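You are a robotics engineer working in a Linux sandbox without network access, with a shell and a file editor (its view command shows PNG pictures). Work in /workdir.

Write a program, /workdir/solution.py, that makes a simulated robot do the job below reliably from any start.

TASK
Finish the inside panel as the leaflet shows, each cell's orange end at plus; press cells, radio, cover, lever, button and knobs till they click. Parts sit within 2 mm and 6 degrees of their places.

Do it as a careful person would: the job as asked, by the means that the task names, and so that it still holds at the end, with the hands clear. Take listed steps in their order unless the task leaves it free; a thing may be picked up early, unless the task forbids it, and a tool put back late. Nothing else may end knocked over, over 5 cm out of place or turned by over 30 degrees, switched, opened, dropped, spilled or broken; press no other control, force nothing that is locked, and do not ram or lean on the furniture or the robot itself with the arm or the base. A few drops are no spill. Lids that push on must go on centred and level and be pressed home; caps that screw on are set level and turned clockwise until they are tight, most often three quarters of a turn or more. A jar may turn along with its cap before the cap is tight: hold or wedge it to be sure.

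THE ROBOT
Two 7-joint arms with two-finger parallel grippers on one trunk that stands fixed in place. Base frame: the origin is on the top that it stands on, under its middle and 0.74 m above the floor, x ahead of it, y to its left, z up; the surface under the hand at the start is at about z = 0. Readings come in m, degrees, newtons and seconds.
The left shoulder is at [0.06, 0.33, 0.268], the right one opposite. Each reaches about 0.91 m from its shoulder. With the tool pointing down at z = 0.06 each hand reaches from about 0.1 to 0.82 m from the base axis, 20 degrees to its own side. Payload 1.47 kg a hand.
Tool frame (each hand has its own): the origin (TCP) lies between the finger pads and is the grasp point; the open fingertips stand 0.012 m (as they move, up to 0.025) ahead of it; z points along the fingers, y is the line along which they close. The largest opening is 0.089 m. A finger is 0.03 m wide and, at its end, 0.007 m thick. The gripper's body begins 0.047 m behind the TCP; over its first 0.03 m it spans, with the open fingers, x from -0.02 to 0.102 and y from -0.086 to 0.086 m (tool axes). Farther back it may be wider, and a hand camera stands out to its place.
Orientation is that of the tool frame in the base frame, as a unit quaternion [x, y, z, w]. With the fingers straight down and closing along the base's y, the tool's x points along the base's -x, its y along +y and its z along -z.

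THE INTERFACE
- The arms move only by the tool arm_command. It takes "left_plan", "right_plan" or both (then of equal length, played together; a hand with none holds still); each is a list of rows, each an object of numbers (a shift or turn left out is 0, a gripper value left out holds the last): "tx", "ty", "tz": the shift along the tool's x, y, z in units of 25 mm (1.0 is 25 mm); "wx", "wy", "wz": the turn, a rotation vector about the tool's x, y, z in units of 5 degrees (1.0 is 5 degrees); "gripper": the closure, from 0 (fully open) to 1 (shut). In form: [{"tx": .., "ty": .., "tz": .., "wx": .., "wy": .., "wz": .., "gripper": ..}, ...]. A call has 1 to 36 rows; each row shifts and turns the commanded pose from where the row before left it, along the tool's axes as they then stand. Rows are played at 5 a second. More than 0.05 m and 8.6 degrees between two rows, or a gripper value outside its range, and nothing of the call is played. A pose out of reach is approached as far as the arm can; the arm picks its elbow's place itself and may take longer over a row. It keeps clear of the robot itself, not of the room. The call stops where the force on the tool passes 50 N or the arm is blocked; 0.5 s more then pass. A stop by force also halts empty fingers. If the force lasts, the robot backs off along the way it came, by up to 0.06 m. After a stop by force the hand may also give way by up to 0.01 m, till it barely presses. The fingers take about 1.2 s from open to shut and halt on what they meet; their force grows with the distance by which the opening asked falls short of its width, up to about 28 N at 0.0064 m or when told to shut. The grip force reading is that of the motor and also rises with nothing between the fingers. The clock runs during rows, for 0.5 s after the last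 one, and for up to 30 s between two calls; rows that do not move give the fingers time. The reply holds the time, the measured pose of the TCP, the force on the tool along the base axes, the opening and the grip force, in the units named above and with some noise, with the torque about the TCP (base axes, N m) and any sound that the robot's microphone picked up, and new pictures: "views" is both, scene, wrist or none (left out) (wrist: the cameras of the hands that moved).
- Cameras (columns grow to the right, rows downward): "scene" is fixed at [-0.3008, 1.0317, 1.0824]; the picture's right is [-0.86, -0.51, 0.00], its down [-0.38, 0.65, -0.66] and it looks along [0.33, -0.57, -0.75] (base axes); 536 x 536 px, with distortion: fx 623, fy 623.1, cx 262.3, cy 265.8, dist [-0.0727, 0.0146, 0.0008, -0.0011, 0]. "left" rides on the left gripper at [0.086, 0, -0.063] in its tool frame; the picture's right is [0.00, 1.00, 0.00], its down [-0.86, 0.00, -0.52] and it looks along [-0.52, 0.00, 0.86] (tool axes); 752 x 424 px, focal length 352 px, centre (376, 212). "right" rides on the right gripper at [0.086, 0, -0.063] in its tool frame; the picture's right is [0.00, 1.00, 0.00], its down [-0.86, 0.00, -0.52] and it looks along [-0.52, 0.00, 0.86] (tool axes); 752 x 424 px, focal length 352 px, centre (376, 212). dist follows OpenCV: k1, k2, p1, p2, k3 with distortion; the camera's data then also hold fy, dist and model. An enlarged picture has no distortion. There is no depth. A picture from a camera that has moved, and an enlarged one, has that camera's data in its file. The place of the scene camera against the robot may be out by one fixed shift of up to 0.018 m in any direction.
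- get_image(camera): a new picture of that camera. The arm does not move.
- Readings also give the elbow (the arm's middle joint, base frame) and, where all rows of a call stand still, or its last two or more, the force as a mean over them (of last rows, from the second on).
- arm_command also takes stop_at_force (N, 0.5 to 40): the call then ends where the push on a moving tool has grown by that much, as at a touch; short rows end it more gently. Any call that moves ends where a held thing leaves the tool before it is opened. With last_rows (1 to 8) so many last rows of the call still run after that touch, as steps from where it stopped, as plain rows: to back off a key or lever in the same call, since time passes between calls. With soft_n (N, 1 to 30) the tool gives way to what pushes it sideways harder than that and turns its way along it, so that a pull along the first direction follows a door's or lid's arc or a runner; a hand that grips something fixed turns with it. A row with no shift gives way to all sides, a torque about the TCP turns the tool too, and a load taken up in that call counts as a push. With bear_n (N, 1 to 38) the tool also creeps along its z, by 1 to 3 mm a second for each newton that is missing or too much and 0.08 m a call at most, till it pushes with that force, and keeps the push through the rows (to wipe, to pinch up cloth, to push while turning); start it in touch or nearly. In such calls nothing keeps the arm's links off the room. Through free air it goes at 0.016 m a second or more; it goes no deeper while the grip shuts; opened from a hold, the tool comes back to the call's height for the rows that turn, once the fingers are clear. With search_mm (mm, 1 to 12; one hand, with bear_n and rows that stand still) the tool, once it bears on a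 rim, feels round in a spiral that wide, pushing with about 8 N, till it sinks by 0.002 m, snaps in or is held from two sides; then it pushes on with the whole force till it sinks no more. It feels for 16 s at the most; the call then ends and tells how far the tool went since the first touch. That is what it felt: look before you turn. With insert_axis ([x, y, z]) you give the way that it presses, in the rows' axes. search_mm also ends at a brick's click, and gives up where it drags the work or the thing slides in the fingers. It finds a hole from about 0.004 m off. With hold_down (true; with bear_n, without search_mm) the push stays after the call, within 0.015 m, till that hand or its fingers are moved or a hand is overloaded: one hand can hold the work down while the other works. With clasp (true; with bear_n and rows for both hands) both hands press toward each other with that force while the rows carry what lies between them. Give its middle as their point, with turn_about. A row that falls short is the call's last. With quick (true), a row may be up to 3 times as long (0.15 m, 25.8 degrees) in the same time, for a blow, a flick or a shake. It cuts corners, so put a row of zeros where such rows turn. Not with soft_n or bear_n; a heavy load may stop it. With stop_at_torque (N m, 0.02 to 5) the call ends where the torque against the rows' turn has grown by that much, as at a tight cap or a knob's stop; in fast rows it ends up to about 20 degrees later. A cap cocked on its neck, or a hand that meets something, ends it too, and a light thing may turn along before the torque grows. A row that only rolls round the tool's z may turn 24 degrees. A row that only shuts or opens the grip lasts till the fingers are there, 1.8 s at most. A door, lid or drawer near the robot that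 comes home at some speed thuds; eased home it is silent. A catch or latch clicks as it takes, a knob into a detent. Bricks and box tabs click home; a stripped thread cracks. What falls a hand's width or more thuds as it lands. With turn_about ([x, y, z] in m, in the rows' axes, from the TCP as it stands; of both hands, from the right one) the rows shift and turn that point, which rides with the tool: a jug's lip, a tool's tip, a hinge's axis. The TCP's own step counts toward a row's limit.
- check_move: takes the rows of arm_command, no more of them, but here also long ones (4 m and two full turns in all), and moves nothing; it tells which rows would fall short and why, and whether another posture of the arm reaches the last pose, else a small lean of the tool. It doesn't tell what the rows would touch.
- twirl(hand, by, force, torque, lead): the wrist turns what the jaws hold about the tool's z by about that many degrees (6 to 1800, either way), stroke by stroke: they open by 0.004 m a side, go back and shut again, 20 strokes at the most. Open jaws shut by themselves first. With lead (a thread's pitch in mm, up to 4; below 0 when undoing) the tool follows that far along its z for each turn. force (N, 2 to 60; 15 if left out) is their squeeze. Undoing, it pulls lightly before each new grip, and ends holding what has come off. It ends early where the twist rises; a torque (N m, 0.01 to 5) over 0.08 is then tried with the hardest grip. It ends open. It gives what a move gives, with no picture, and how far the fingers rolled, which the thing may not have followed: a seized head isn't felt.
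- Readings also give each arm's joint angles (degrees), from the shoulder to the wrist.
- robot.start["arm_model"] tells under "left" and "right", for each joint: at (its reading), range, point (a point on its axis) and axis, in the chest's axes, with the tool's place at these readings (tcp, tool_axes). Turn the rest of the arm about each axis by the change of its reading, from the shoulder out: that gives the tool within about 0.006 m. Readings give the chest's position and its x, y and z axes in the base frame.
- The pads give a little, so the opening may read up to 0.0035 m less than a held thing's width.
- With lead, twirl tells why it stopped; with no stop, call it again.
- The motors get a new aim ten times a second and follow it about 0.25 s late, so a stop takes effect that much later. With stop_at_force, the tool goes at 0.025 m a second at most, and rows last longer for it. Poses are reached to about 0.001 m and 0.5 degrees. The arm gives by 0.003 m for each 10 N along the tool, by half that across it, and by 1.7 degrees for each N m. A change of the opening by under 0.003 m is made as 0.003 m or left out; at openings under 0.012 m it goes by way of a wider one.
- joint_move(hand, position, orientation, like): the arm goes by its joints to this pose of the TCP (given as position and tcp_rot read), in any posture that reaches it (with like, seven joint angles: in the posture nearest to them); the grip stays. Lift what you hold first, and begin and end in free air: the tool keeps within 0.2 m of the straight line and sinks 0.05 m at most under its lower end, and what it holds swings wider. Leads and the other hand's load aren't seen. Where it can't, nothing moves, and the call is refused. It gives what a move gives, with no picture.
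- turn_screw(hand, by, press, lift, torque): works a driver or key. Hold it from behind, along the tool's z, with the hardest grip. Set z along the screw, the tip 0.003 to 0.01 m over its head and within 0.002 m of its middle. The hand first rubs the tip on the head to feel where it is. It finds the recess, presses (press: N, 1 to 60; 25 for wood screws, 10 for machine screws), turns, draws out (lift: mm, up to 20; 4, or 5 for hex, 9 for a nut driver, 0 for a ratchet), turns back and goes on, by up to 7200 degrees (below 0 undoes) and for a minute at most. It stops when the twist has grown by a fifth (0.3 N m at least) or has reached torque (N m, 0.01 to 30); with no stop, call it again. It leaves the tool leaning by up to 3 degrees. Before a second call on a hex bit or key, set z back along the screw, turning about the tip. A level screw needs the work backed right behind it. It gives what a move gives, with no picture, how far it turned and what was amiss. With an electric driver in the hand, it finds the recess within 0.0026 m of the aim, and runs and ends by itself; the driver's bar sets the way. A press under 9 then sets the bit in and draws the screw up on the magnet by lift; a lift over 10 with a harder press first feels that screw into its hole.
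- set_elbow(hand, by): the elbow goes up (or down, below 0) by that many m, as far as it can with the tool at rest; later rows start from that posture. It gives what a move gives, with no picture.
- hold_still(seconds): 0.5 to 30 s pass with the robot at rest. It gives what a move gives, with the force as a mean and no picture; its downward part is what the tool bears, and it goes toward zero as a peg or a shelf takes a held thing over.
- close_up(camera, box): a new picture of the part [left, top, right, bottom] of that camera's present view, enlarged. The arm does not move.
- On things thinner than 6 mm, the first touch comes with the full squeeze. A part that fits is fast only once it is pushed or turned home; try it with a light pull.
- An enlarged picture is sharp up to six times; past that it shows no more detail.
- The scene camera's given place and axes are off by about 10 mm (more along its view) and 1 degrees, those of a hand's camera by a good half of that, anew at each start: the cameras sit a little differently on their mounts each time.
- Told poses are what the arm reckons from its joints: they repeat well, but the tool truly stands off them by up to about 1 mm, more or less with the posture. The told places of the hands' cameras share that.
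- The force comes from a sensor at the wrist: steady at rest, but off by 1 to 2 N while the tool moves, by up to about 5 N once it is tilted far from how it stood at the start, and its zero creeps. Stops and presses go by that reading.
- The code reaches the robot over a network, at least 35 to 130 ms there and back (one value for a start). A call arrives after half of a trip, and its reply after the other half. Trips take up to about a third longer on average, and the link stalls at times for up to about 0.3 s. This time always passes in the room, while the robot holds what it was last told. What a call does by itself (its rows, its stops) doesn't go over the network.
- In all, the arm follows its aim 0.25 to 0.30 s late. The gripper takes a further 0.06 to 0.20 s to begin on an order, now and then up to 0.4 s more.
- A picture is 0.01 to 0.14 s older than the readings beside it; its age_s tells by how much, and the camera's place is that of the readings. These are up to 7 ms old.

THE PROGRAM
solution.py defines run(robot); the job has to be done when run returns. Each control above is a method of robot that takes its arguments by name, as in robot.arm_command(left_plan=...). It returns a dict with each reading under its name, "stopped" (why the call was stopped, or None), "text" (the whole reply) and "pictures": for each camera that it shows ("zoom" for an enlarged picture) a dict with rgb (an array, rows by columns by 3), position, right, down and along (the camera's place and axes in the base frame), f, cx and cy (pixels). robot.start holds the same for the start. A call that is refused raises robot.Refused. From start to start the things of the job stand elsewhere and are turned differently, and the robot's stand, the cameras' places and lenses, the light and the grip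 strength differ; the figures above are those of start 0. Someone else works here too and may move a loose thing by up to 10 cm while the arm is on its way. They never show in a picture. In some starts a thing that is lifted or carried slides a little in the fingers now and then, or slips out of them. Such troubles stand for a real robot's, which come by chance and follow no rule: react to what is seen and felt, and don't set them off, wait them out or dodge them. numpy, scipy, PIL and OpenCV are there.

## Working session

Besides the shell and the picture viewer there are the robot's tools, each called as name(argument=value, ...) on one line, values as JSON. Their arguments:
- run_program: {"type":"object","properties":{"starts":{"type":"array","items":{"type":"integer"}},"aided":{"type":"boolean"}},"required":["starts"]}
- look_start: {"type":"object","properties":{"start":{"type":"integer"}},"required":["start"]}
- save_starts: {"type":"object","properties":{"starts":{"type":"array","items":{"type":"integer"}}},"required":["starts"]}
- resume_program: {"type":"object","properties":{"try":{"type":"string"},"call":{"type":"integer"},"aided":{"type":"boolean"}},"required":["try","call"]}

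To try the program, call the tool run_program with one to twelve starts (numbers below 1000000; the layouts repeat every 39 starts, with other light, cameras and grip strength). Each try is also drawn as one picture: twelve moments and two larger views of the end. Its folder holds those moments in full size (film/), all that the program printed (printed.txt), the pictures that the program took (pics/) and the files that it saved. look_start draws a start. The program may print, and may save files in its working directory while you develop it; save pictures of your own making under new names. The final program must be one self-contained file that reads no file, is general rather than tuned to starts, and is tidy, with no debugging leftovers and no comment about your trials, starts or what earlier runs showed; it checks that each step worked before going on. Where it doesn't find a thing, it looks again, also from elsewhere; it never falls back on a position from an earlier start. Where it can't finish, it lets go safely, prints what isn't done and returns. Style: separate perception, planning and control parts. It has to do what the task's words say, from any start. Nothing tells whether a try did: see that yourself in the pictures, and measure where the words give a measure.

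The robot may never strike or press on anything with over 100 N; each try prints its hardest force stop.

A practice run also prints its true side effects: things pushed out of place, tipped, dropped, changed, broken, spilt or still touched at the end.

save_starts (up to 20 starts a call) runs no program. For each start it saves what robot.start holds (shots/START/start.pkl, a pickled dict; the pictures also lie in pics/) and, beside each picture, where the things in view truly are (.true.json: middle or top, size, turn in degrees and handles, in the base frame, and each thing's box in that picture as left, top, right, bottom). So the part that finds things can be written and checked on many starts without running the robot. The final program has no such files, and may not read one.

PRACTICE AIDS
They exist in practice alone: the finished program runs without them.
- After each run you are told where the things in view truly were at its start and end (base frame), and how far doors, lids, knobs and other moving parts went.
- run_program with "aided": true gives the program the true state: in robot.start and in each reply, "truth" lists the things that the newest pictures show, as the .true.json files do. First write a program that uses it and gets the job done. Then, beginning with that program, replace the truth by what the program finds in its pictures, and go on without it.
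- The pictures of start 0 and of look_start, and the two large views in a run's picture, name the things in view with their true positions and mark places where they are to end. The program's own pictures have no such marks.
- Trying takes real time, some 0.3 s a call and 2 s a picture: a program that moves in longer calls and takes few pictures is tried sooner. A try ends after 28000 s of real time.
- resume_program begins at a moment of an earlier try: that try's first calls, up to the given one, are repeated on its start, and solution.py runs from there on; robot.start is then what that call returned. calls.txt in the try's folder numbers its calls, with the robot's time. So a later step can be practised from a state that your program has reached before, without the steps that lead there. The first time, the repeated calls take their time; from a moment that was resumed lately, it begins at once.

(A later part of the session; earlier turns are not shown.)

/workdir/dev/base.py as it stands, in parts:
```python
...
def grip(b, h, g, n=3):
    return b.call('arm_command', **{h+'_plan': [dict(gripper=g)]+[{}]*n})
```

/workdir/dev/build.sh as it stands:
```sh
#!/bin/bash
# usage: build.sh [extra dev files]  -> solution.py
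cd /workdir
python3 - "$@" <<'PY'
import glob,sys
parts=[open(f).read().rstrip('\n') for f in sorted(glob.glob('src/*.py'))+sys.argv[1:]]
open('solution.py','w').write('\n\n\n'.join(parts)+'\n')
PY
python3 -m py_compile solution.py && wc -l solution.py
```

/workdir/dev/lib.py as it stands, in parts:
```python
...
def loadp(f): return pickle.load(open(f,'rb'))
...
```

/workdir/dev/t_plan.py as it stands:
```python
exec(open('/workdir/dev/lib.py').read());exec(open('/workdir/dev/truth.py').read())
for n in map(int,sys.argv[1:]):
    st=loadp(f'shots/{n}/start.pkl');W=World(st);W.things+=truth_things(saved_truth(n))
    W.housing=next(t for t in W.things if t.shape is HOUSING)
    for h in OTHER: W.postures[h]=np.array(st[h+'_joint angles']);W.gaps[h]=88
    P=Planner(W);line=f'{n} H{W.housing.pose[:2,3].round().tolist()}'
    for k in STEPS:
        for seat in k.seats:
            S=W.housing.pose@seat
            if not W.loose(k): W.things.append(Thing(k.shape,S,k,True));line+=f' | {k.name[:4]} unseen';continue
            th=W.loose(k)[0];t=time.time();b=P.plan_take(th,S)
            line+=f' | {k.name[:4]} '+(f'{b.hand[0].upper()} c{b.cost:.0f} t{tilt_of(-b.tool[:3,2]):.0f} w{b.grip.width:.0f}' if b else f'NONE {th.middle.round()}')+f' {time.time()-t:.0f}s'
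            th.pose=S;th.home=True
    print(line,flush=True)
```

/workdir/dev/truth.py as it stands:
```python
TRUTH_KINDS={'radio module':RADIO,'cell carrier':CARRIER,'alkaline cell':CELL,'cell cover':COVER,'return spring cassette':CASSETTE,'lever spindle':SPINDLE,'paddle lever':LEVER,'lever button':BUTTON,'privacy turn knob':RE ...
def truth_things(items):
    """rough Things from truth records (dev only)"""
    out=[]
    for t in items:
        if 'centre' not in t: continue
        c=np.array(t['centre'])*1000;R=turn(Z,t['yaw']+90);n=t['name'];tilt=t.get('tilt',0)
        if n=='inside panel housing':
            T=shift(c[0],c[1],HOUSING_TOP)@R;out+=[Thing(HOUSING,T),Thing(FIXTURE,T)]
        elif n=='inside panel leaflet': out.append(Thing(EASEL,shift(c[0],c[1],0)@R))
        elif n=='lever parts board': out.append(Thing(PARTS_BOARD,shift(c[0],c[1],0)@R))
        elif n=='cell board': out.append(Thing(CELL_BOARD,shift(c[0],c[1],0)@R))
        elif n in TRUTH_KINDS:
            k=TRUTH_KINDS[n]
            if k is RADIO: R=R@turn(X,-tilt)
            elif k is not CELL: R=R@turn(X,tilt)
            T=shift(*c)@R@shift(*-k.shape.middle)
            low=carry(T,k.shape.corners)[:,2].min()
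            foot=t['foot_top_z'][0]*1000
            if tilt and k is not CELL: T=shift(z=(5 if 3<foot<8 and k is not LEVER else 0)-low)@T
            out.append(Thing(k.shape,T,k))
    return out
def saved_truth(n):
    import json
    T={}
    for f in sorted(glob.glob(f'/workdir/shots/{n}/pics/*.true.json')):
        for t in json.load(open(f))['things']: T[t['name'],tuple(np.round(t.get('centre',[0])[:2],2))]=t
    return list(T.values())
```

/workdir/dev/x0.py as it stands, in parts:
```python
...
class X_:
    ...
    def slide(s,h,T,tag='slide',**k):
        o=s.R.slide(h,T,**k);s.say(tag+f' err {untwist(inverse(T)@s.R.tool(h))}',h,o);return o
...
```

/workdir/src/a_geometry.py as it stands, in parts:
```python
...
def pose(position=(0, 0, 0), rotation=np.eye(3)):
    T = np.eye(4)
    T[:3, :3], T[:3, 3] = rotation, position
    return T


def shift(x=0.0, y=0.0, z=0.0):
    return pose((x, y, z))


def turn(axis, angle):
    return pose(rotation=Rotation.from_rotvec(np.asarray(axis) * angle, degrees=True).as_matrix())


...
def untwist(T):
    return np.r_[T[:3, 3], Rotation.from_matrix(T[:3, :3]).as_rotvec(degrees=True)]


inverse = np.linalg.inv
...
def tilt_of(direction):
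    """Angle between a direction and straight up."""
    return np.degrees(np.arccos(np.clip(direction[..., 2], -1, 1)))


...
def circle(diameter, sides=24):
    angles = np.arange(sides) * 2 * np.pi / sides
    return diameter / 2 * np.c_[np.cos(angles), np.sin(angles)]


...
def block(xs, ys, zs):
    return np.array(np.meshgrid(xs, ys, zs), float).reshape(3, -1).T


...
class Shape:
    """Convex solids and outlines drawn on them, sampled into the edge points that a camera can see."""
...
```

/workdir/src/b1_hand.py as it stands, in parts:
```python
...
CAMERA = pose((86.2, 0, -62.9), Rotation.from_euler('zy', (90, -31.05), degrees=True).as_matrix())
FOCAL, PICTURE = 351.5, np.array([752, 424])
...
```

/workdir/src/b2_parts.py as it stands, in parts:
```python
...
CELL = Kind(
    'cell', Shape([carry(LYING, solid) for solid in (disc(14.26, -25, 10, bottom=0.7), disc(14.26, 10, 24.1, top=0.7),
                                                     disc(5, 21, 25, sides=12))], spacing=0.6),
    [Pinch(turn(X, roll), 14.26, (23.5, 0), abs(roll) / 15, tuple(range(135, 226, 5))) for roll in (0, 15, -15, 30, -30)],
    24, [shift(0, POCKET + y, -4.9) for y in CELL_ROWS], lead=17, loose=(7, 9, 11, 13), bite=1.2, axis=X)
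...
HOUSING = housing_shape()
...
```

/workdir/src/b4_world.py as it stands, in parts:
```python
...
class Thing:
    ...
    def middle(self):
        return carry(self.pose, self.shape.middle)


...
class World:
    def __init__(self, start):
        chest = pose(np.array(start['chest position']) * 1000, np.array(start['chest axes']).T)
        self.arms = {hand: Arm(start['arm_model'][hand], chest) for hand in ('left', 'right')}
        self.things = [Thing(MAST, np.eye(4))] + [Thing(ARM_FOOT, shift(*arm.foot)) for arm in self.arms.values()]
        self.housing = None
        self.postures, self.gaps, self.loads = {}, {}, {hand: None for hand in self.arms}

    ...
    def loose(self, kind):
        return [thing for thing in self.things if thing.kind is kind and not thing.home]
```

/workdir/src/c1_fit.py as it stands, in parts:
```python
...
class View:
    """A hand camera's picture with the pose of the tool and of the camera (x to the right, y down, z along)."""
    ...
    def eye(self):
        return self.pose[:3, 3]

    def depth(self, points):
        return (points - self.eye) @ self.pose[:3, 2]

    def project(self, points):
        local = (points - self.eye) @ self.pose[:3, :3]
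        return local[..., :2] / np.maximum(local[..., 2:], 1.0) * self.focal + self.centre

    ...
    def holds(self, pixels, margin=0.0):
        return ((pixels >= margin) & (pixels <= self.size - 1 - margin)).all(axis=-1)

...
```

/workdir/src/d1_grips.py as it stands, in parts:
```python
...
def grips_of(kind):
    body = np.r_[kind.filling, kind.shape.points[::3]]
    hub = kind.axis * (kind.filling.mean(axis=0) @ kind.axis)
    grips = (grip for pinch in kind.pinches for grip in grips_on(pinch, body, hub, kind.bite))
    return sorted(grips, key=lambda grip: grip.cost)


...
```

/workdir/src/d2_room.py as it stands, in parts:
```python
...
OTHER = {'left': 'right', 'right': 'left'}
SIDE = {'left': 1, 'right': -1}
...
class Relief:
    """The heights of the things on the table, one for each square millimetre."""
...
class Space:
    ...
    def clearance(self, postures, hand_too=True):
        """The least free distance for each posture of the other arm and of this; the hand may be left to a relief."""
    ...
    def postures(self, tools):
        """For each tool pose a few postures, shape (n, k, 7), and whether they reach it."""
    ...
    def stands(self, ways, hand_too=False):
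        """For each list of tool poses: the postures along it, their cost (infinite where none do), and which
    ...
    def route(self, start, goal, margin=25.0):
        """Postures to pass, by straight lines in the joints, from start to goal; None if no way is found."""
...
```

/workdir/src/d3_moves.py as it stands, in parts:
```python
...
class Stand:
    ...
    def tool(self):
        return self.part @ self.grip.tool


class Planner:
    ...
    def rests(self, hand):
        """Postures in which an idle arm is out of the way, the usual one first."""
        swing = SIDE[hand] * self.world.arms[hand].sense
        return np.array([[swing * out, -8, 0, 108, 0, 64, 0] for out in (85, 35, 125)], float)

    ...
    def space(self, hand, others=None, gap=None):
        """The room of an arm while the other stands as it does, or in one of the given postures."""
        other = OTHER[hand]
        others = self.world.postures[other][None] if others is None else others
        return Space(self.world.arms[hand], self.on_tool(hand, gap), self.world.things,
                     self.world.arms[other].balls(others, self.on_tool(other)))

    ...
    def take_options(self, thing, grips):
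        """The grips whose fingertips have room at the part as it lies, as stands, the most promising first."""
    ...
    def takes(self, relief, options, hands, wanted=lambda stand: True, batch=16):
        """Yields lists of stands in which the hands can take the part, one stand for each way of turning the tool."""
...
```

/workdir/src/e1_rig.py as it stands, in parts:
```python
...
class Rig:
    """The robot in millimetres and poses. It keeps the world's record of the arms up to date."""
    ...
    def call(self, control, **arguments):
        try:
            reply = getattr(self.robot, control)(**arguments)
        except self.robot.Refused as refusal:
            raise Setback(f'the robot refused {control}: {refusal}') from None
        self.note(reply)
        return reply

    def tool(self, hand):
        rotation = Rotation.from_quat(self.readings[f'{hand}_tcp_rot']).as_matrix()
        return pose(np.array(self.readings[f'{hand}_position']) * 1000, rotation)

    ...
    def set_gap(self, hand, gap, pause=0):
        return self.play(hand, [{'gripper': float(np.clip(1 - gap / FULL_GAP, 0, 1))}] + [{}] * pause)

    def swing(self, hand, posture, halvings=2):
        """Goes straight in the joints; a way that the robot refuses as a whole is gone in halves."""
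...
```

```bash
cd /workdir; export OMP_NUM_THREADS=1; sed -i "s/if 'centre' not in t: continue/if 'centre' not in t or 'yaw' not in t: continue/" dev/truth.py; (python3 dev/t_plan.py $(seq 17 24) > /tmp/p1.txt 2>&1 &) ; timeout 570 python3 dev/t_plan.py 16 $(seq 32 38); sleep 20; cat /tmp/p1.txt
```

```text
16 H[270.0, 150.0] | radi L c14 t0 w28 4s | carr L c8 t0 w58 1s | cell R c6 t0 w14 2s | cell L c6 t0 w14 1s | cell L c6 t0 w14 1s | cell L c6 t0 w14 1s | cove L c5 t0 w12 1s | cass unseen | spin L c9 t0 w8 2s | leve L c7 t20 w35 1s | butt L c11 t0 w20 2s | priv R c5 t0 w8 1s | thum R c8 t15 w8 1s
32 H[220.0, 200.0] | radi L c14 t0 w28 2s | carr R c9 t0 w58 1s | cell R c6 t0 w14 1s | cell L c7 t0 w14 1s | cell L c6 t0 w14 1s | cell L c7 t0 w14 1s | cove R c5 t0 w12 1s | cass R c9 t0 w22 2s | spin L c12 t15 w8 1s | leve L c10 t5 w35 1s | butt L c13 t0 w20 1s | priv L c10 t0 w8 1s | thum L c10 t15 w8 1s
33 H[270.0, -150.0] | radi L c8 t30 w28 14s | carr R c11 t0 w58 1s | cell R c14 t20 w14 1s | cell R c19 t20 w14 6s | cell R c18 t5 w14 4s | cell R c14 t20 w14 1s | cove L c5 t0 w12 1s | cass L c9 t0 w22 1s | spin R c8 t0 w8 2s | leve R c6 t20 w35 1s | butt L c9 t0 w20 2s | priv L c5 t0 w8 1s | thum R c15 t30 w8 1s
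34 H[270.0, 50.0] | radi R c14 t0 w28 5s | carr R c8 t0 w58 1s | cell L c12 t5 w14 1s | cell L c12 t5 w14 2s | cell L c14 t20 w14 2s | cell R c16 t20 w14 4s | cove L c5 t0 w12 1s | cass R c9 t0 w22 1s | spin L c11 t15 w8 1s | leve L c8 t20 w35 1s | butt L c11 t0 w20 2s | priv L c19 t0 w8 8s | thum L c5 t0 w8 1s
35 H[270.0, 50.0] | radi R c14 t0 w28 4s | carr R c8 t0 w58 1s | cell L c6 t0 w14 1s | cell L c6 t0 w14 1s | cell L c6 t0 w14 1s | cell L c6 t0 w14 1s | cove L c5 t0 w12 1s | cass R c10 t0 w22 1s | spin L c10 t0 w8 1s | leve L c6 t20 w35 1s | butt L c22 t15 w20 42s | priv R c5 t0 w8 1s | thum L c5 t0 w8 1s
36 H[270.0, -50.0] | radi R c14 t0 w28 4s | carr R c11 t0 w58 1s | cell L c13 t5 w14 2s | cell L c13 t15 w14 2s | cell L c16 t20 w14 3s | cell R c18 t30 w14 5s | cove R c6 t0 w12 1s | cass R c9 t0 w22 1s | spin R c7 t0 w8 1s | leve unseen | butt R c9 t0 w20 2s | priv R c5 t0 w8 2s | thum L c5 t0 w8 1s
37 H[220.0, 50.0] | radi L c14 t0 w28 4s | carr L c16 t15 w58 3s | cell L c6 t0 w14 1s | cell L c6 t0 w14 1s | cell L c10 t10 w14 1s | cell L c13 t20 w14 1s | cove L c5 t0 w12 1s | cass R c9 t0 w22 1s | spin L c13 t15 w8 1s | leve R c12 t16 w35 1s | butt R c8 t30 w20 37s | priv R c5 t0 w8 2s | thum L c6 t0 w8 1s
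38 H[270.0, 150.0] | radi R c14 t0 w28 8s | carr L c8 t0 w58 1s | cell R c6 t0 w14 2s | cell L c6 t0 w14 2s | cell L c6 t0 w14 1s | cell L c6 t0 w14 1s | cove R c5 t0 w12 2s | cass L c10 t0 w22 1s | spin L c11 t0 w8 1s | leve L c7 t20 w35 0s | butt R c9 t0 w20 3s | priv L c7 t0 w8 1s | thum L c7 t0 w8 1s
17 H[270.0, 150.0] | radi L c14 t0 w28 4s | carr L c8 t0 w58 1s | cell L c6 t0 w14 2s | cell L c6 t0 w14 1s | cell L c8 t0 w14 1s | cell unseen | cove R c5 t0 w12 1s | cass unseen | spin L c9 t0 w8 1s | leve L c7 t20 w35 1s | butt R c8 t30 w20 34s | priv R c5 t0 w8 2s | thum L c13 t30 w8 1s
18 H[220.0, 200.0] | radi L c20 t30 w28 16s | carr R c8 t0 w58 1s | cell R c6 t0 w14 2s | cell R c6 t0 w14 2s | cell L c6 t0 w14 1s | cell L c6 t0 w14 1s | cove L c10 t15 w12 1s | cass R c24 t30 w22 21s | spin unseen | leve L c9 t5 w35 1s | butt L c13 t0 w20 1s | priv R c9 t15 w8 1s | thum L c10 t0 w8 1s
19 H[270.0, -150.0] | radi L c4 t15 w28 23s | carr R c10 t0 w58 1s | cell R c13 t18 w14 1s | cell R c12 t10 w14 1s | cell R c12 t10 w14 1s | cell R c10 t10 w14 1s | cove R c7 t0 w12 1s | cass L c9 t0 w22 1s | spin R c8 t0 w8 1s | leve L c6 t20 w35 1s | butt L c9 t0 w20 3s | priv R c6 t0 w8 1s | thum L c5 t0 w8 1s
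20 H[270.0, -50.0] | radi L c18 t15 w28 16s | carr L c8 t0 w58 1s | cell L c10 t10 w14 1s | cell L c10 t10 w14 1s | cell L c10 t10 w14 1s | cell R c11 t10 w14 1s | cove R c7 t0 w12 1s | cass R c9 t0 w22 1s | spin R c9 t0 w8 2s | leve L c7 t20 w35 1s | butt R c9 t0 w20 4s | priv R c5 t0 w8 1s | thum R c5 t0 w8 1s
21 H[270.0, 50.0] | radi R c14 t0 w28 4s | carr L c8 t0 w58 1s | cell L c6 t0 w14 1s | cell L c6 t0 w14 1s | cell L c8 t0 w14 1s | cell L c8 t10 w14 1s | cove R c5 t0 w12 1s | cass L c9 t0 w22 1s | spin L c9 t0 w8 1s | leve L c7 t20 w35 1s | butt R c9 t0 w20 3s | priv L c6 t0 w8 1s | thum R c6 t0 w8 1s
22 H[220.0, -200.0] | radi R c14 t0 w28 4s | carr L c15 t15 w58 2s | cell R c16 t10 w14 3s | cell R c13 t0 w14 1s | cell R c13 t0 w14 1s | cell R c12 t0 w14 1s | cove R c11 t0 w12 1s | cass R c18 t15 w22 6s | spin unseen | leve L c6 t20 w35 1s | butt L c17 t15 w20 2s | priv R c8 t0 w8 1s | thum L c8 t15 w8 1s
23 H[270.0, -50.0] | radi R c14 t0 w28 3s | carr L c9 t0 w58 1s | cell L c15 t20 w14 3s | cell L c15 t20 w14 3s | cell R c16 t20 w14 4s | cell R c15 t20 w14 3s | cove L c5 t0 w12 1s | cass L c9 t0 w22 1s | spin R c11 t0 w8 1s | leve L c6 t20 w35 1s | butt L c9 t0 w20 2s | priv R c9 t15 w8 1s | thum L c5 t0 w8 1s
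```

```bash
cd /workdir; export OMP_NUM_THREADS=1; cat > dev/t_case.py <<'EOF'
exec(open('/workdir/dev/lib.py').read());exec(open('/workdir/dev/truth.py').read())
n=int(sys.argv[1]);k=globals()[sys.argv[2]]
st=loadp(f'shots/{n}/start.pkl');W=World(st);W.things+=truth_things(saved_truth(n))
W.housing=next(t for t in W.things if t.shape is HOUSING)
for h in OTHER: W.postures[h]=np.array(st[h+'_joint angles']);W.gaps[h]=88
P=Planner(W)
th=W.loose(k)[0];print(untwist(th.pose),th.middle,th.pose[:3,:3])
R=Relief(W.things,0);im=np.clip(R.heights*5,0,255).astype(np.uint8)[200:1000,200:1800][::-1,::-1];cv2.imwrite('dev/m1.png',im)
for yaw in (0,15,-15,30,-30,45,-45):
    T0=th.pose;c=th.middle*[1,1,0];th.pose=shift(*c)@turn(Z,yaw)@shift(*-c)@T0
    relief,options=P.take_options(th,grips_of(k));t=time.time()
    out=[s for takes in P.takes(relief,options,OTHER) for s in takes]
    print(yaw,len(options),len(out),[(s.hand[0],round(s.cost),round(tilt_of(-s.tool[:3,2])),s.grip.width) for s in sorted(out,key=lambda s:s.cost)[:4]],round(time.time()-t))
    th.pose=T0
EOF
python3 dev/t_case.py 30 LEVER
```

```text
[ 71.   234.33   3.83  18.55  -9.25 -52.45] [ 48.   217.     9.85] [[ 0.6   0.75 -0.27]
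 [-0.8   0.57 -0.21]
 [ 0.    0.34  0.94]]
0 1478 0 [] 1
15 1456 0 [] 1
-15 1478 0 [] 1
30 1450 1 [('l', 9, 35, 35)] 1
-30 1478 0 [] 1
45 1474 2 [('r', 7, 35, 35), ('l', 8, 35, 35)] 1
-45 1478 4 [('r', 9, 40, 35), ('l', 10, 40, 35), ('r', 10, 55, 35), ('l', 12, 55, 35)] 1
```

View /workdir/dev/m1.png

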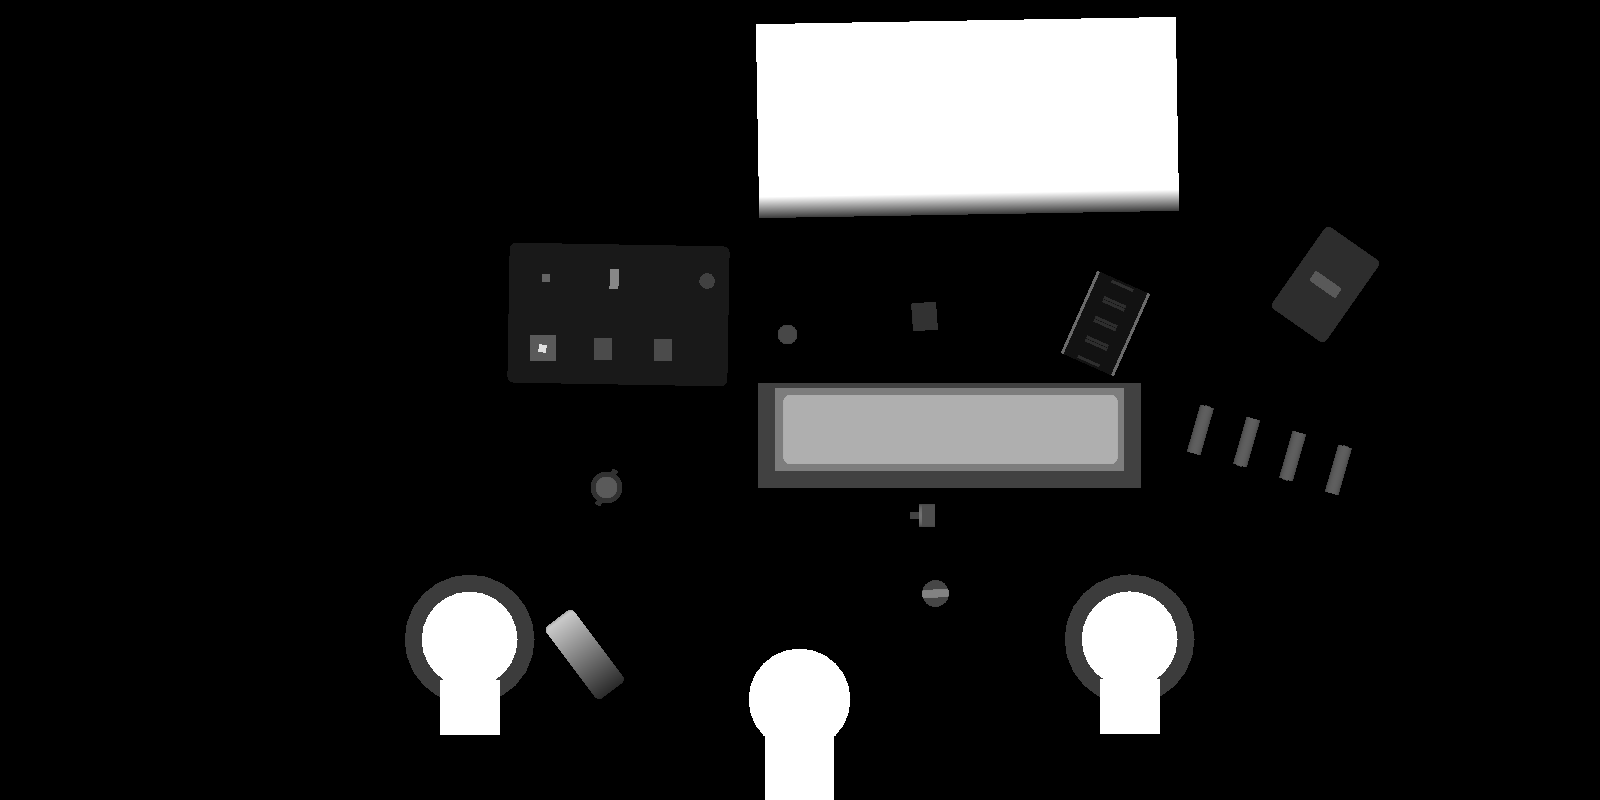

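```bash
cd /workdir; df -h . | tail -1; ls runs/017_start0 | head -30; ls runs/017_start0/pics | head; head -5 runs/017_start0/calls.txt; cat runs/017_start0/pics/$(ls runs/017_start0/pics | grep json | head -1); du -sh runs; export OMP_NUM_THREADS=1; python3 - <<'EOF'
exec(open('/workdir/dev/lib.py').read());exec(open('/workdir/dev/truth.py').read())
pts=[]
for n in range(39):
    st=loadp(f'shots/{n}/start.pkl')
    print(n,[(np.array(st[h+'_position'])*1000).round().astype(int).tolist() for h in OTHER],st['chest position'],[ (t['centre'][:2],t['yaw']) for t in saved_truth(n) if 'leaflet' in t['name']][:1])
    pts+=[(*(np.array(t['centre'][:2])*1000),list(TRUTH_KINDS).index(t['name'])) for t in saved_truth(n) if t['name'] in TRUTH_KINDS]
im=np.zeros((900,1800,3),np.uint8);rnd=np.random.default_rng(1);cols=rnd.integers(60,255,(10,3))
for x,y,k in pts: cv2.circle(im,(int(900-y),int(700-x)),4,cols[int(k)].tolist(),-1)
for y in(330,-330):
    for r in (48,300,600): cv2.circle(im,(900-y,640),r,(255,255,255),1)
cv2.circle(im,(900,700),50,(255,255,255),1)
cv2.imwrite('dev/m1.png',cv2.resize(im,None,fx=.7,fy=.7,interpolation=cv2.INTER_AREA))
EOF
```

```text
/dev/vda        252G  2.0G   80G   3% /
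calls.txt
film
film.png
pics
printed.txt
solution.py
v01_pre_cove.pkl
v01_pre_cove.png
v02_in_cove.pkl
v02_in_cove.png
v03_hover_cove.pkl
v03_hover_cove.png
v04_after_cove.pkl
v04_after_cove.png
v05_pre_cass.pkl
v05_pre_cass.png
v06_in_cass.pkl
v06_in_cass.png
v07_hover_cass.pkl
v07_hover_cass.png
v08_after_cass.pkl
v08_after_cass.png
v09_pre_spin.pkl
v09_pre_spin.png
v10_in_spin.pkl
v10_in_spin.png
v11_hover_spin.pkl
v11_hover_spin.png
v12_after_spin.pkl
v12_after_spin.png
199_zoom.json
199_zoom.png
206_zoom.json
206_zoom.png
211_zoom.json
211_zoom.png
216_zoom.json
216_zoom.png
239_zoom.json
239_zoom.png
1 8.9 s joint_move
2 11.9 s joint_move
3 18.9 s joint_move
4 20.5 s arm_command
5 20.7 s close_up
{"position": [0.3073, 0.0787, 0.1817], "right": [0.0011, -1.0, 0.002], "down": [-0.8512, 0.0001, 0.5248], "along": [-0.5248, -0.0023, -0.8512], "f": 914.5, "cx": 444.9, "cy": 254.9, "age_s": 0.114}364M	runs
0 [[378, 548, 307], [389, 42, 306]] [-0.0002, 0.0001, 0.268] [([0.547, 0.148], -95.0)]
1 [[440, 143, 292], [410, -215, 320]] [-0.0001, 0.0002, 0.2681] [([0.558, -0.02], -87.0)]
2 [[356, 533, 320], [491, 2, 307]] [-0.0, -0.0, 0.2681] [([0.599, 0.272], -86.0)]
3 [[436, 470, 279], [454, 89, 276]] [0.0, 0.0, 0.268] [([0.577, 0.034], -97.0)]
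4 [[460, -47, 256], [68, -731, 324]] [-0.0, -0.0002, 0.268] [([0.492, -0.175], -95.0)]
5 [[406, 347, 295], [379, -98, 345]] [-0.0001, 0.0, 0.2677] [([0.601, 0.157], -91.0)]
6 [[390, 39, 282], [238, -689, 292]] [-0.0001, -0.0, 0.268] [([0.599, -0.175], -87.0)]
7 [[186, 710, 333], [388, 47, 311]] [0.0, 0.0001, 0.268] [([0.588, 0.161], -85.0)]
8 [[504, -18, 293], [68, -730, 360]] [-0.0, 0.0001, 0.2679] [([0.548, -0.08], -85.0)]
9 [[363, 148, 322], [360, -154, 314]] [-0.0002, -0.0002, 0.268] [([0.596, 0.016], -95.0)]
10 [[448, 335, 281], [457, -78, 279]] [-0.0002, -0.0001, 0.2682] [([0.598, -0.018], -85.0)]
11 [[376, 519, 302], [390, 36, 322]] [-0.0, 0.0, 0.2678] [([0.585, 0.175], -96.0)]
12 [[391, 32, 292], [357, -296, 336]] [-0.0001, 0.0001, 0.2679] [([0.61, 0.042], -91.0)]
13 [[490, 27, 354], [100, -729, 333]] [-0.0, -0.0, 0.268] [([0.592, -0.188], -93.0)]
14 [[384, 319, 329], [389, -50, 286]] [-0.0001, -0.0001, 0.2679] [([0.577, 0.061], -91.0)]
15 [[421, 483, 301], [463, 3, 265]] [0.0001, -0.0001, 0.268] [([0.548, 0.202], -95.0)]
16 [[356, 533, 331], [462, 18, 344]] [-0.0002, -0.0001, 0.2679] [([0.561, 0.218], -86.0)]
17 [[371, 391, 329], [511, -10, 317]] [-0.0001, 0.0001, 0.268] [([0.577, 0.169], -85.0)]
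18 [[384, 406, 332], [454, 88, 258]] [-0.0, -0.0001, 0.2681] [([0.547, 0.16], -92.0)]
19 [[458, -64, 231], [69, -731, 319]] [0.0001, -0.0, 0.268] [([0.595, -0.125], -84.0)]
20 [[370, 129, 300], [396, -238, 296]] [0.0001, -0.0001, 0.2681] [([0.598, -0.057], -90.0)]
21 [[324, 330, 360], [462, 22, 291]] [-0.0001, -0.0, 0.2678] [([0.56, 0.076], -94.0)]
22 [[461, -32, 231], [69, -730, 350]] [0.0, -0.0001, 0.268] [([0.498, -0.271], -90.0)]
23 [[462, -12, 348], [406, -446, 336]] [0.0001, 0.0, 0.268] [([0.574, -0.108], -91.0)]
24 [[424, 482, 287], [462, 28, 323]] [-0.0002, -0.0, 0.2683] [([0.572, 0.263], -85.0)]
25 [[365, 286, 361], [460, -46, 258]] [0.0002, -0.0, 0.268] [([0.558, 0.232], -76.0)]
26 [[416, 204, 272], [384, -76, 322]] [-0.0001, 0.0001, 0.2681] [([0.572, 0.06], -91.0)]
27 [[486, 270, 321], [377, -105, 311]] [0.0, 0.0001, 0.268] [([0.532, 0.004], -92.0)]
28 [[462, -22, 350], [328, -327, 354]] [-0.0001, 0.0, 0.2678] [([0.573, -0.154], -90.0)]
29 [[376, 465, 323], [463, 5, 258]] [-0.0001, -0.0002, 0.268] [([0.591, 0.122], -83.0)]
30 [[385, -70, 333], [69, -730, 322]] [0.0001, -0.0001, 0.2679] [([0.582, -0.168], -89.0)]
31 [[388, -56, 320], [68, -731, 330]] [0.0001, -0.0001, 0.2679] [([0.519, -0.277], -84.0)]
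32 [[68, 731, 351], [462, 22, 301]] [-0.0001, 0.0, 0.2679] [([0.503, 0.299], -82.0)]
33 [[388, -54, 339], [68, -730, 264]] [-0.0, -0.0001, 0.2679] [([0.577, -0.191], -92.0)]
34 [[347, 182, 348], [371, -126, 336]] [-0.0002, 0.0, 0.268] [([0.587, -0.021], -95.0)]
35 [[422, 327, 281], [384, -74, 355]] [-0.0, -0.0, 0.268] [([0.574, -0.058], -94.0)]
36 [[458, 62, 231], [410, -394, 328]] [0.0002, 0.0001, 0.2679] [([0.604, 0.04], -92.0)]
37 [[387, 254, 300], [388, -56, 304]] [0.0001, 0.0003, 0.268] [([0.514, 0.12], -83.0)]
38 [[186, 710, 304], [391, 31, 336]] [-0.0001, 0.0, 0.2678] [([0.584, 0.087], -95.0)]
```

View /workdir/dev/m1.png

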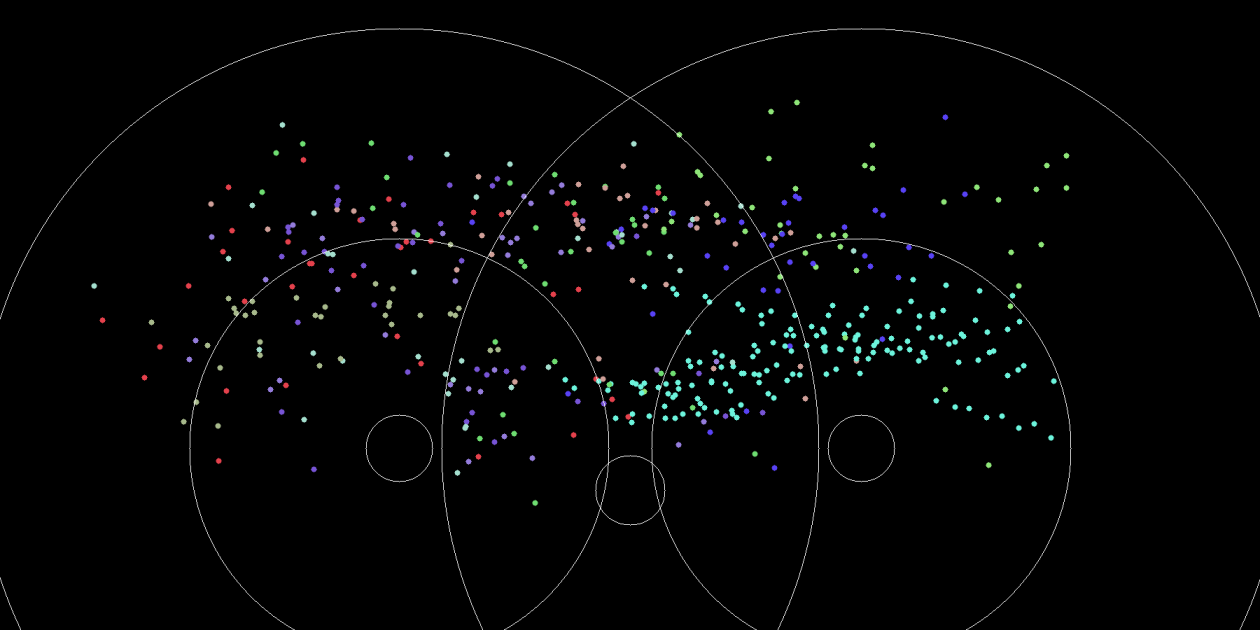

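```bash
cd /workdir; cat > dev/x1.py <<'EOF'
import pickle,time
def run(robot):
    W=World(robot.start);R=Rig(robot,W);P=Planner(W);recs=[]
    unknown=Thing(Shape([block((360,800),(-700,700),(0,268))],spacing=100),np.eye(4));W.things.append(unknown)
    def go(h,q):
        way=P.space(h).route(W.postures[h],q)
        if way is None: print('NO ROUTE',h,q);return False
        for w in way:
            o=R.swing(h,w)
            if o['stopped']: print('stopped',o['stopped'])
        return True
    def stand(h,bearing,r=330,z=430):
        b=bearing*SIDE[h];cam=shift(*W.arms[h].foot)@turn(Z,b)@shift(r,0,z)@turn(Z,90)@turn(X,180)
        paths,c,_=P.space(h,P.rests(OTHER[h])[:1],88).stands([[cam@inverse(CAMERA)]],True)
        print(h,bearing,paths[0,0].round(),c);return paths[0,0]
    for h in OTHER:
        T=R.tool(h)
        if T[2,3]<330: R.slide(h,shift(z=330-T[2,3])@T,step=40)
    order=['left','right'] if R.tool('left')[1,3]>-R.tool('right')[1,3] else ['right','left']
    go(order[0],stand(order[0],90));seen={}
    for h,bs in((order[1],(-75,-20,35,90)),(order[0],(90,35,-20,-75))):
        for b in bs:
            R.set_gap(h,{90:0,35:88.8,-20:62,-75:30}[b]);go(h,stand(h,b))
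            o=R.call('get_image',camera=h);tcp=R.tool(h)[:3,3];pic=o['pictures'][h]
            rec=dict(hand=h,bearing=b,pic=pic,tcp=tcp,gap=W.gaps[h],postures=dict(W.postures),truth=o['truth'],zooms=[],clock=o['clock']);recs.append(rec)
            v=View(pic,tcp,CAMERA)
            for t in truth_things(o['truth']):
                key=(t.kind and t.kind.name,tuple(t.middle.round(-1)))
                if t.kind and v.holds(v.project(t.middle),25) and seen.get(key,0)<(1 if t.kind is CELL else 2):
                    seen[key]=seen.get(key,0)+1
                    rr=t.shape.radius+12;u=v.project(t.middle);half=PICTURE/2*np.clip(2*rr*FOCAL/v.depth(t.middle)/424,1/6,1);m=np.clip(u,half,PICTURE-half)
                    z=R.call('close_up',camera=h,box=np.r_[m-half,m+half].round().astype(int).tolist())
                    rec['zooms'].append(dict(pic=z['pictures']['zoom'],name=t.kind.name,middle=t.middle))
    for r in recs:
        for p in [r['pic']]+[z['pic'] for z in r['zooms']]: p['rgb']=cv2.imencode('.png',np.asarray(p['rgb']))[1]
    pickle.dump(dict(recs=recs,start={k:v for k,v in robot.start.items() if k!='pictures'}),open('survey.pkl','wb'))
    print('clock',R.readings['clock'])
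EOF
dev/build.sh dev/truth.py dev/x1.py
```

```text
1312 solution.py
```

run_program(starts=[39,43], aided=true)

```text
start 39: the program crashed; ended at 14 s after 7 calls; force stops 0; side effects: none; picture: runs/021_start39/film.png
truly, at the start (base frame, m): cell carrier middle [0.352, 0.03, 0.011], turned -75.0 degrees; return spring cassette middle [0.327, 0.156, 0.009], turned 177.0 degrees; lever spindle middle [0.092, 0.589, 0.025], turned -96.0 degrees; radio module middle [0.373, 0.336, 0.005], turned 11.0 degrees; alkaline cell middle [0.097, -0.002, 0.012], turned -83.0 degrees; alkaline cell middle [0.103, -0.05, 0.012], turned 97.0 degrees; alkaline cell middle [0.109, -0.097, 0.012], turned 97.0 degrees; alkaline cell middle [0.114, -0.145, 0.012], turned -83.0 degrees; cell cover middle [0.474, -0.198, 0.009], turned 94.0 degrees; paddle lever middle [0.371, 0.569, 0.01], turned 160.0 degrees; lever button middle [0.025, 0.247, 0.007], turned 122.0 degrees; thumb turn knob middle [0.341, 0.437, 0.013], turned -135.0 degrees; privacy turn knob middle [0.299, 0.25, 0.013], turned 165.0 degrees; inside panel leaflet middle [0.547, 0.148, 0.133], turned -95.0 degrees; lever parts board middle [0.118, 0.511, 0.013], turned -96.0 degrees; foam block middle [0.82, -0.11, 0.13]
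truly, at the end (base frame, m): cell carrier middle [0.352, 0.03, 0.011], turned -75.0 degrees; return spring cassette middle [0.327, 0.156, 0.009], turned 177.0 degrees; lever spindle middle [0.092, 0.589, 0.025], turned -96.0 degrees; radio module middle [0.373, 0.336, 0.005], turned 11.0 degrees; alkaline cell middle [0.097, -0.002, 0.012], turned -83.0 degrees; alkaline cell middle [0.103, -0.05, 0.012], turned 97.0 degrees; alkaline cell middle [0.109, -0.097, 0.012], turned 97.0 degrees; alkaline cell middle [0.114, -0.145, 0.012], turned -83.0 degrees; paddle lever middle [0.371, 0.569, 0.01], turned 160.0 degrees; lever button middle [0.025, 0.247, 0.007], turned 122.0 degrees; thumb turn knob middle [0.341, 0.437, 0.013], turned -135.0 degrees; privacy turn knob middle [0.299, 0.25, 0.013], turned 165.0 degrees
left 90 [0. 0. 0. 0. 0. 0. 0.] [inf]
right -75 [0. 0. 0. 0. 0. 0. 0.] [inf]
Traceback (most recent call last):
  File "solution.py", line 1300, in run
    rec=dict(hand=h,bearing=b,pic=pic,tcp=tcp,gap=W.gaps[h],postures=dict(W.postures),truth=o['truth'],zooms=[],clock=o['clock']);recs.append(rec)
                                                                                                                      ~^^^^^^^^^
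KeyError: 'clock'

start 43: the program crashed; ended at 12 s after 7 calls; force stops 0; side effects: none; picture: runs/021_start43/film.png
truly, at the start (base frame, m): cell carrier middle [0.423, -0.478, 0.011], turned 106.0 degrees; return spring cassette middle [0.052, -0.178, 0.009], turned 21.0 degrees; lever spindle middle [0.2, 0.2, 0.025], turned -90.0 degrees; radio module middle [0.344, 0.059, 0.005], turned -109.0 degrees; alkaline cell middle [0.119, -0.464, 0.012], turned -108.0 degrees; alkaline cell middle [0.104, -0.509, 0.012], turned 72.0 degrees; alkaline cell middle [0.089, -0.555, 0.012], turned 72.0 degrees; alkaline cell middle [0.075, -0.601, 0.012], turned -108.0 degrees; cell cover middle [0.478, -0.623, 0.009], turned 144.0 degrees; paddle lever middle [0.284, 0.19, 0.015], turned -133.0 degrees; lever button middle [0.342, -0.319, 0.007], turned -34.0 degrees; thumb turn knob middle [0.124, 0.038, 0.013], turned 146.0 degrees; privacy turn knob middle [0.098, -0.105, 0.013], turned 151.0 degrees; inside panel leaflet middle [0.492, -0.175, 0.133], turned -95.0 degrees; lever parts board middle [0.235, 0.125, 0.013], turned -90.0 degrees; inside panel housing middle [0.22, -0.2, 0.022], turned -90.0 degrees
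truly, at the end (base frame, m): cell carrier middle [0.423, -0.478, 0.011], turned 106.0 degrees; return spring cassette middle [0.052, -0.178, 0.009], turned 21.0 degrees; alkaline cell middle [0.119, -0.464, 0.012], turned -108.0 degrees; alkaline cell middle [0.104, -0.509, 0.012], turned 72.0 degrees; alkaline cell middle [0.089, -0.555, 0.012], turned 72.0 degrees; alkaline cell middle [0.075, -0.601, 0.012], turned -108.0 degrees; cell cover middle [0.478, -0.623, 0.009], turned 144.0 degrees; paddle lever middle [0.284, 0.19, 0.015], turned -133.0 degrees; thumb turn knob middle [0.124, 0.038, 0.013], turned 146.0 degrees; privacy turn knob middle [0.098, -0.105, 0.013], turned 151.0 degrees
right 90 [0. 0. 0. 0. 0. 0. 0.] [inf]
left -75 [0. 0. 0. 0. 0. 0. 0.] [inf]
Traceback (most recent call last):
  File "solution.py", line 1300, in run
    rec=dict(hand=h,bearing=b,pic=pic,tcp=tcp,gap=W.gaps[h],postures=dict(W.postures),truth=o['truth'],zooms=[],clock=o['clock']);recs.append(rec)
                                                                                                                      ~^^^^^^^^^
KeyError: 'clock'
```

```bash
cd /workdir; export OMP_NUM_THREADS=1; python3 - <<'EOF'
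exec(open('/workdir/dev/lib.py').read());exec(open('/workdir/dev/truth.py').read())
st=loadp(f'shots/0/start.pkl');W=World(st);P=Planner(W)
for h in OTHER: W.postures[h]=np.array(st[h+'_joint angles']);W.gaps[h]=88
W.things.append(Thing(Shape([block((360,800),(-700,700),(0,268))],spacing=100),np.eye(4)))
for h in OTHER:
  for r,z in((310,430),(330,450)):
    for bearing in(-75,-20,35,90):
        b=bearing*SIDE[h];cam=shift(*W.arms[h].foot)@turn(Z,b)@shift(r,0,z)@turn(Z,-90)@turn(X,180)
        S=P.space(h,P.rests(OTHER[h])[:1],88)
        paths,c,_=S.stands([[cam@inverse(CAMERA)]],True);print(h,r,z,bearing,paths[0,0].round(),c,S.clearance(paths[0]),(cam@inverse(CAMERA))[:3,3])
EOF
```

```text
left 310 430 -75 [ 75. -72.   0. 159.  -0.  62.   0.] [0.] [[100.09]] [129.32  70.66 331.65]
left 310 430 -20 [ 20. -72.   0. 159.  -0.  62.   0.] [0.] [[43.73]] [312.2  238.24 331.65]
left 310 430 35 [-35. -72.   0. 159.  -0.  62.   0.] [0.] [[44.39]] [279.82 484.16 331.65]
left 310 430 90 [-90. -72.   0. 159.  -0.  62.   0.] [0.] [[56.24]] [ 59.8  598.69 331.65]
left 330 450 -75 [ 75. -65.   0. 154.  -0.  60.   0.] [0.] [[101.45]] [134.49  51.34 351.65]
left 330 450 -20 [ 20. -65.   0. 154.  -0.  60.   0.] [0.] [[63.73]] [330.99 231.4  351.65]
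left 330 450 35 [-35. -65.   0. 154.  -0.  60.   0.] [0.] [[63.73]] [296.2  495.63 351.65]
left 330 450 90 [-90. -65.   0. 154.  -0.  60.   0.] [0.] [[68.49]] [ 59.8  618.69 351.65]
right 310 430 -75 [ 75. -72.   0. 159.  -0.  62.   0.] [0.] [[100.01]] [129.32 -70.46 331.65]
right 310 430 -20 [ 20. -72.   0. 159.  -0.  62.   0.] [0.] [[43.73]] [ 312.2  -238.04  331.65]
right 310 430 35 [-35. -72.   0. 159.  -0.  62.   0.] [0.] [[44.39]] [ 279.82 -483.96  331.65]
right 310 430 90 [-103.  -72.    7.  159.   13.   63.  -11.] [0.23] [[81.26]] [  59.8  -598.49  331.65]
right 330 450 -75 [ 75. -65.   0. 154.  -0.  60.   0.] [0.] [[101.38]] [134.49 -51.14 351.65]
right 330 450 -20 [ 20. -65.   0. 154.  -0.  60.   0.] [0.] [[63.73]] [ 330.99 -231.2   351.65]
right 330 450 35 [-35. -65.   0. 154.  -0.  60.   0.] [0.] [[63.73]] [ 296.2  -495.43  351.65]
right 330 450 90 [-90. -65.   0. 154.  -0.  60.   0.] [0.] [[41.52]] [  59.8  -618.49  351.65]
```

```bash
cd /workdir; export OMP_NUM_THREADS=1; python3 - <<'EOF'
exec(open('/workdir/dev/lib.py').read());exec(open('/workdir/dev/truth.py').read())
st=loadp(f'shots/0/start.pkl');W=World(st);P=Planner(W)
for h in OTHER: W.postures[h]=np.array(st[h+'_joint angles']);W.gaps[h]=88
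W.things.append(Thing(Shape([block((360,800),(-700,700),(0,268))],spacing=100),np.eye(4)))
for h in OTHER:
  for r,z,t in((400,440,10),(420,440,13)):
    for bearing in(-70,-15,40,95):
        b=bearing*SIDE[h];cam=shift(*W.arms[h].foot)@turn(Z,b)@shift(r,0,z)@turn(Y,t)@turn(Z,-90)@turn(X,180)
        S=P.space(h,P.rests(OTHER[h])[:1],88)
        paths,c,_=S.stands([[cam@inverse(CAMERA)]],True);print(h,r,z,bearing,paths[0,0].round(),c,S.clearance(paths[0]),(cam@inverse(CAMERA))[:3,3],cam[:3,2])
EOF
python3 - <<'EOF'
s=open('/workdir/dev/x1.py').read()
s=s.replace("def stand(h,bearing,r=330,z=430):","def stand(h,bearing,r=420,z=440):").replace("shift(r,0,z)@turn(Z,90)@turn(X,180)","shift(r,0,z)@turn(Y,13)@turn(Z,-90)@turn(X,180)")
s=s.replace("print(h,bearing,paths[0,0].round(),c);return","assert c[0]<9;return")
s=s.replace("(-75,-20,35,90)","(-70,-15,40,95)").replace("(90,35,-20,-75)","(95,40,-15,-70)").replace("stand(order[0],90)","stand(order[0],95)")
s=s.replace("R.set_gap(h,{90:0,35:88.8,-20:62,-75:30}[b]);go(h,stand(h,b))","""go(h,stand(h,b))
            if b==95:
                for g in(62,35,12):
                    R.set_gap(h,g);o=R.call('get_image',camera=h);cal.append(dict(hand=h,pic=o['pictures'][h],tcp=R.tool(h)[:3,3],gap=W.gaps[h]))
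                R.set_gap(h,88.8)""").replace("recs=[]","recs=[];cal=[]").replace(",clock=o['clock']","").replace("dict(recs=recs,","dict(recs=recs,cal=cal,")
s=s.replace("    for r in recs:\n","    for r in recs+cal:\n").replace("r['zooms']]:","r.get('zooms',[])]:")
open('/workdir/dev/x1.py','w').write(s)
EOF
dev/build.sh dev/truth.py dev/x1.py
```

```text
left 400 440 -70 [ 70. -44.   0. 141.  -0.  63.   0.] [0.] [[113.93]] [176.82   8.59 350.34] [-0.06  0.16 -0.98]
left 400 440 -15 [ 15. -44.   0. 141.  -0.  63.   0.] [0.] [[63.33]] [390.29 241.55 350.34] [-0.17  0.04 -0.98]
left 400 440 40 [-40. -44.   0. 141.  -0.  63.   0.] [0.] [[63.33]] [321.9  550.03 350.34] [-0.13 -0.11 -0.98]
left 400 440 95 [-95. -44.   0. 141.  -0.  63.   0.] [0.] [[137.66]] [ 29.98 670.94 350.34] [ 0.02 -0.17 -0.98]
left 420 440 -70 [ 70. -38.   0. 136.  -0.  65.   0.] [0.] [[108.06]] [182.08  -5.87 353.49] [-0.08  0.21 -0.97]
left 420 440 -15 [ 15. -38.   0. 136.  -0.  65.   0.] [0.] [[66.8]] [405.15 237.56 353.49] [-0.22  0.06 -0.97]
left 420 440 40 [-40. -38.   0. 136.  -0.  65.   0.] [0.] [[66.8]] [333.69 559.92 353.49] [-0.17 -0.14 -0.97]
left 420 440 95 [-95. -38.   0. 136.  -0.  65.   0.] [0.] [[161.7]] [ 28.64 686.27 353.49] [ 0.02 -0.22 -0.97]
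right 400 440 -70 [ 70. -44.   0. 141.  -0.  63.   0.] [0.] [[113.93]] [176.82  -8.39 350.34] [-0.06 -0.16 -0.98]
right 400 440 -15 [ 15. -44.   0. 141.  -0.  63.   0.] [0.] [[63.33]] [ 390.29 -241.35  350.34] [-0.17 -0.04 -0.98]
right 400 440 40 [-40. -44.   0. 141.  -0.  63.   0.] [0.] [[63.33]] [ 321.9  -549.83  350.34] [-0.13  0.11 -0.98]
right 400 440 95 [-95. -44.   0. 141.  -0.  63.   0.] [0.] [[120.72]] [  29.98 -670.74  350.34] [ 0.02  0.17 -0.98]
right 420 440 -70 [ 70. -38.   0. 136.  -0.  65.   0.] [0.] [[108.06]] [182.08   6.07 353.49] [-0.08 -0.21 -0.97]
right 420 440 -15 [ 15. -38.   0. 136.  -0.  65.   0.] [0.] [[66.8]] [ 405.15 -237.36  353.49] [-0.22 -0.06 -0.97]
right 420 440 40 [-40. -38.   0. 136.  -0.  65.   0.] [0.] [[66.8]] [ 333.69 -559.72  353.49] [-0.17  0.14 -0.97]
right 420 440 95 [-95. -38.   0. 136.  -0.  65.   0.] [0.] [[144.79]] [  28.64 -686.07  353.49] [ 0.02  0.22 -0.97]
1316 solution.py
```

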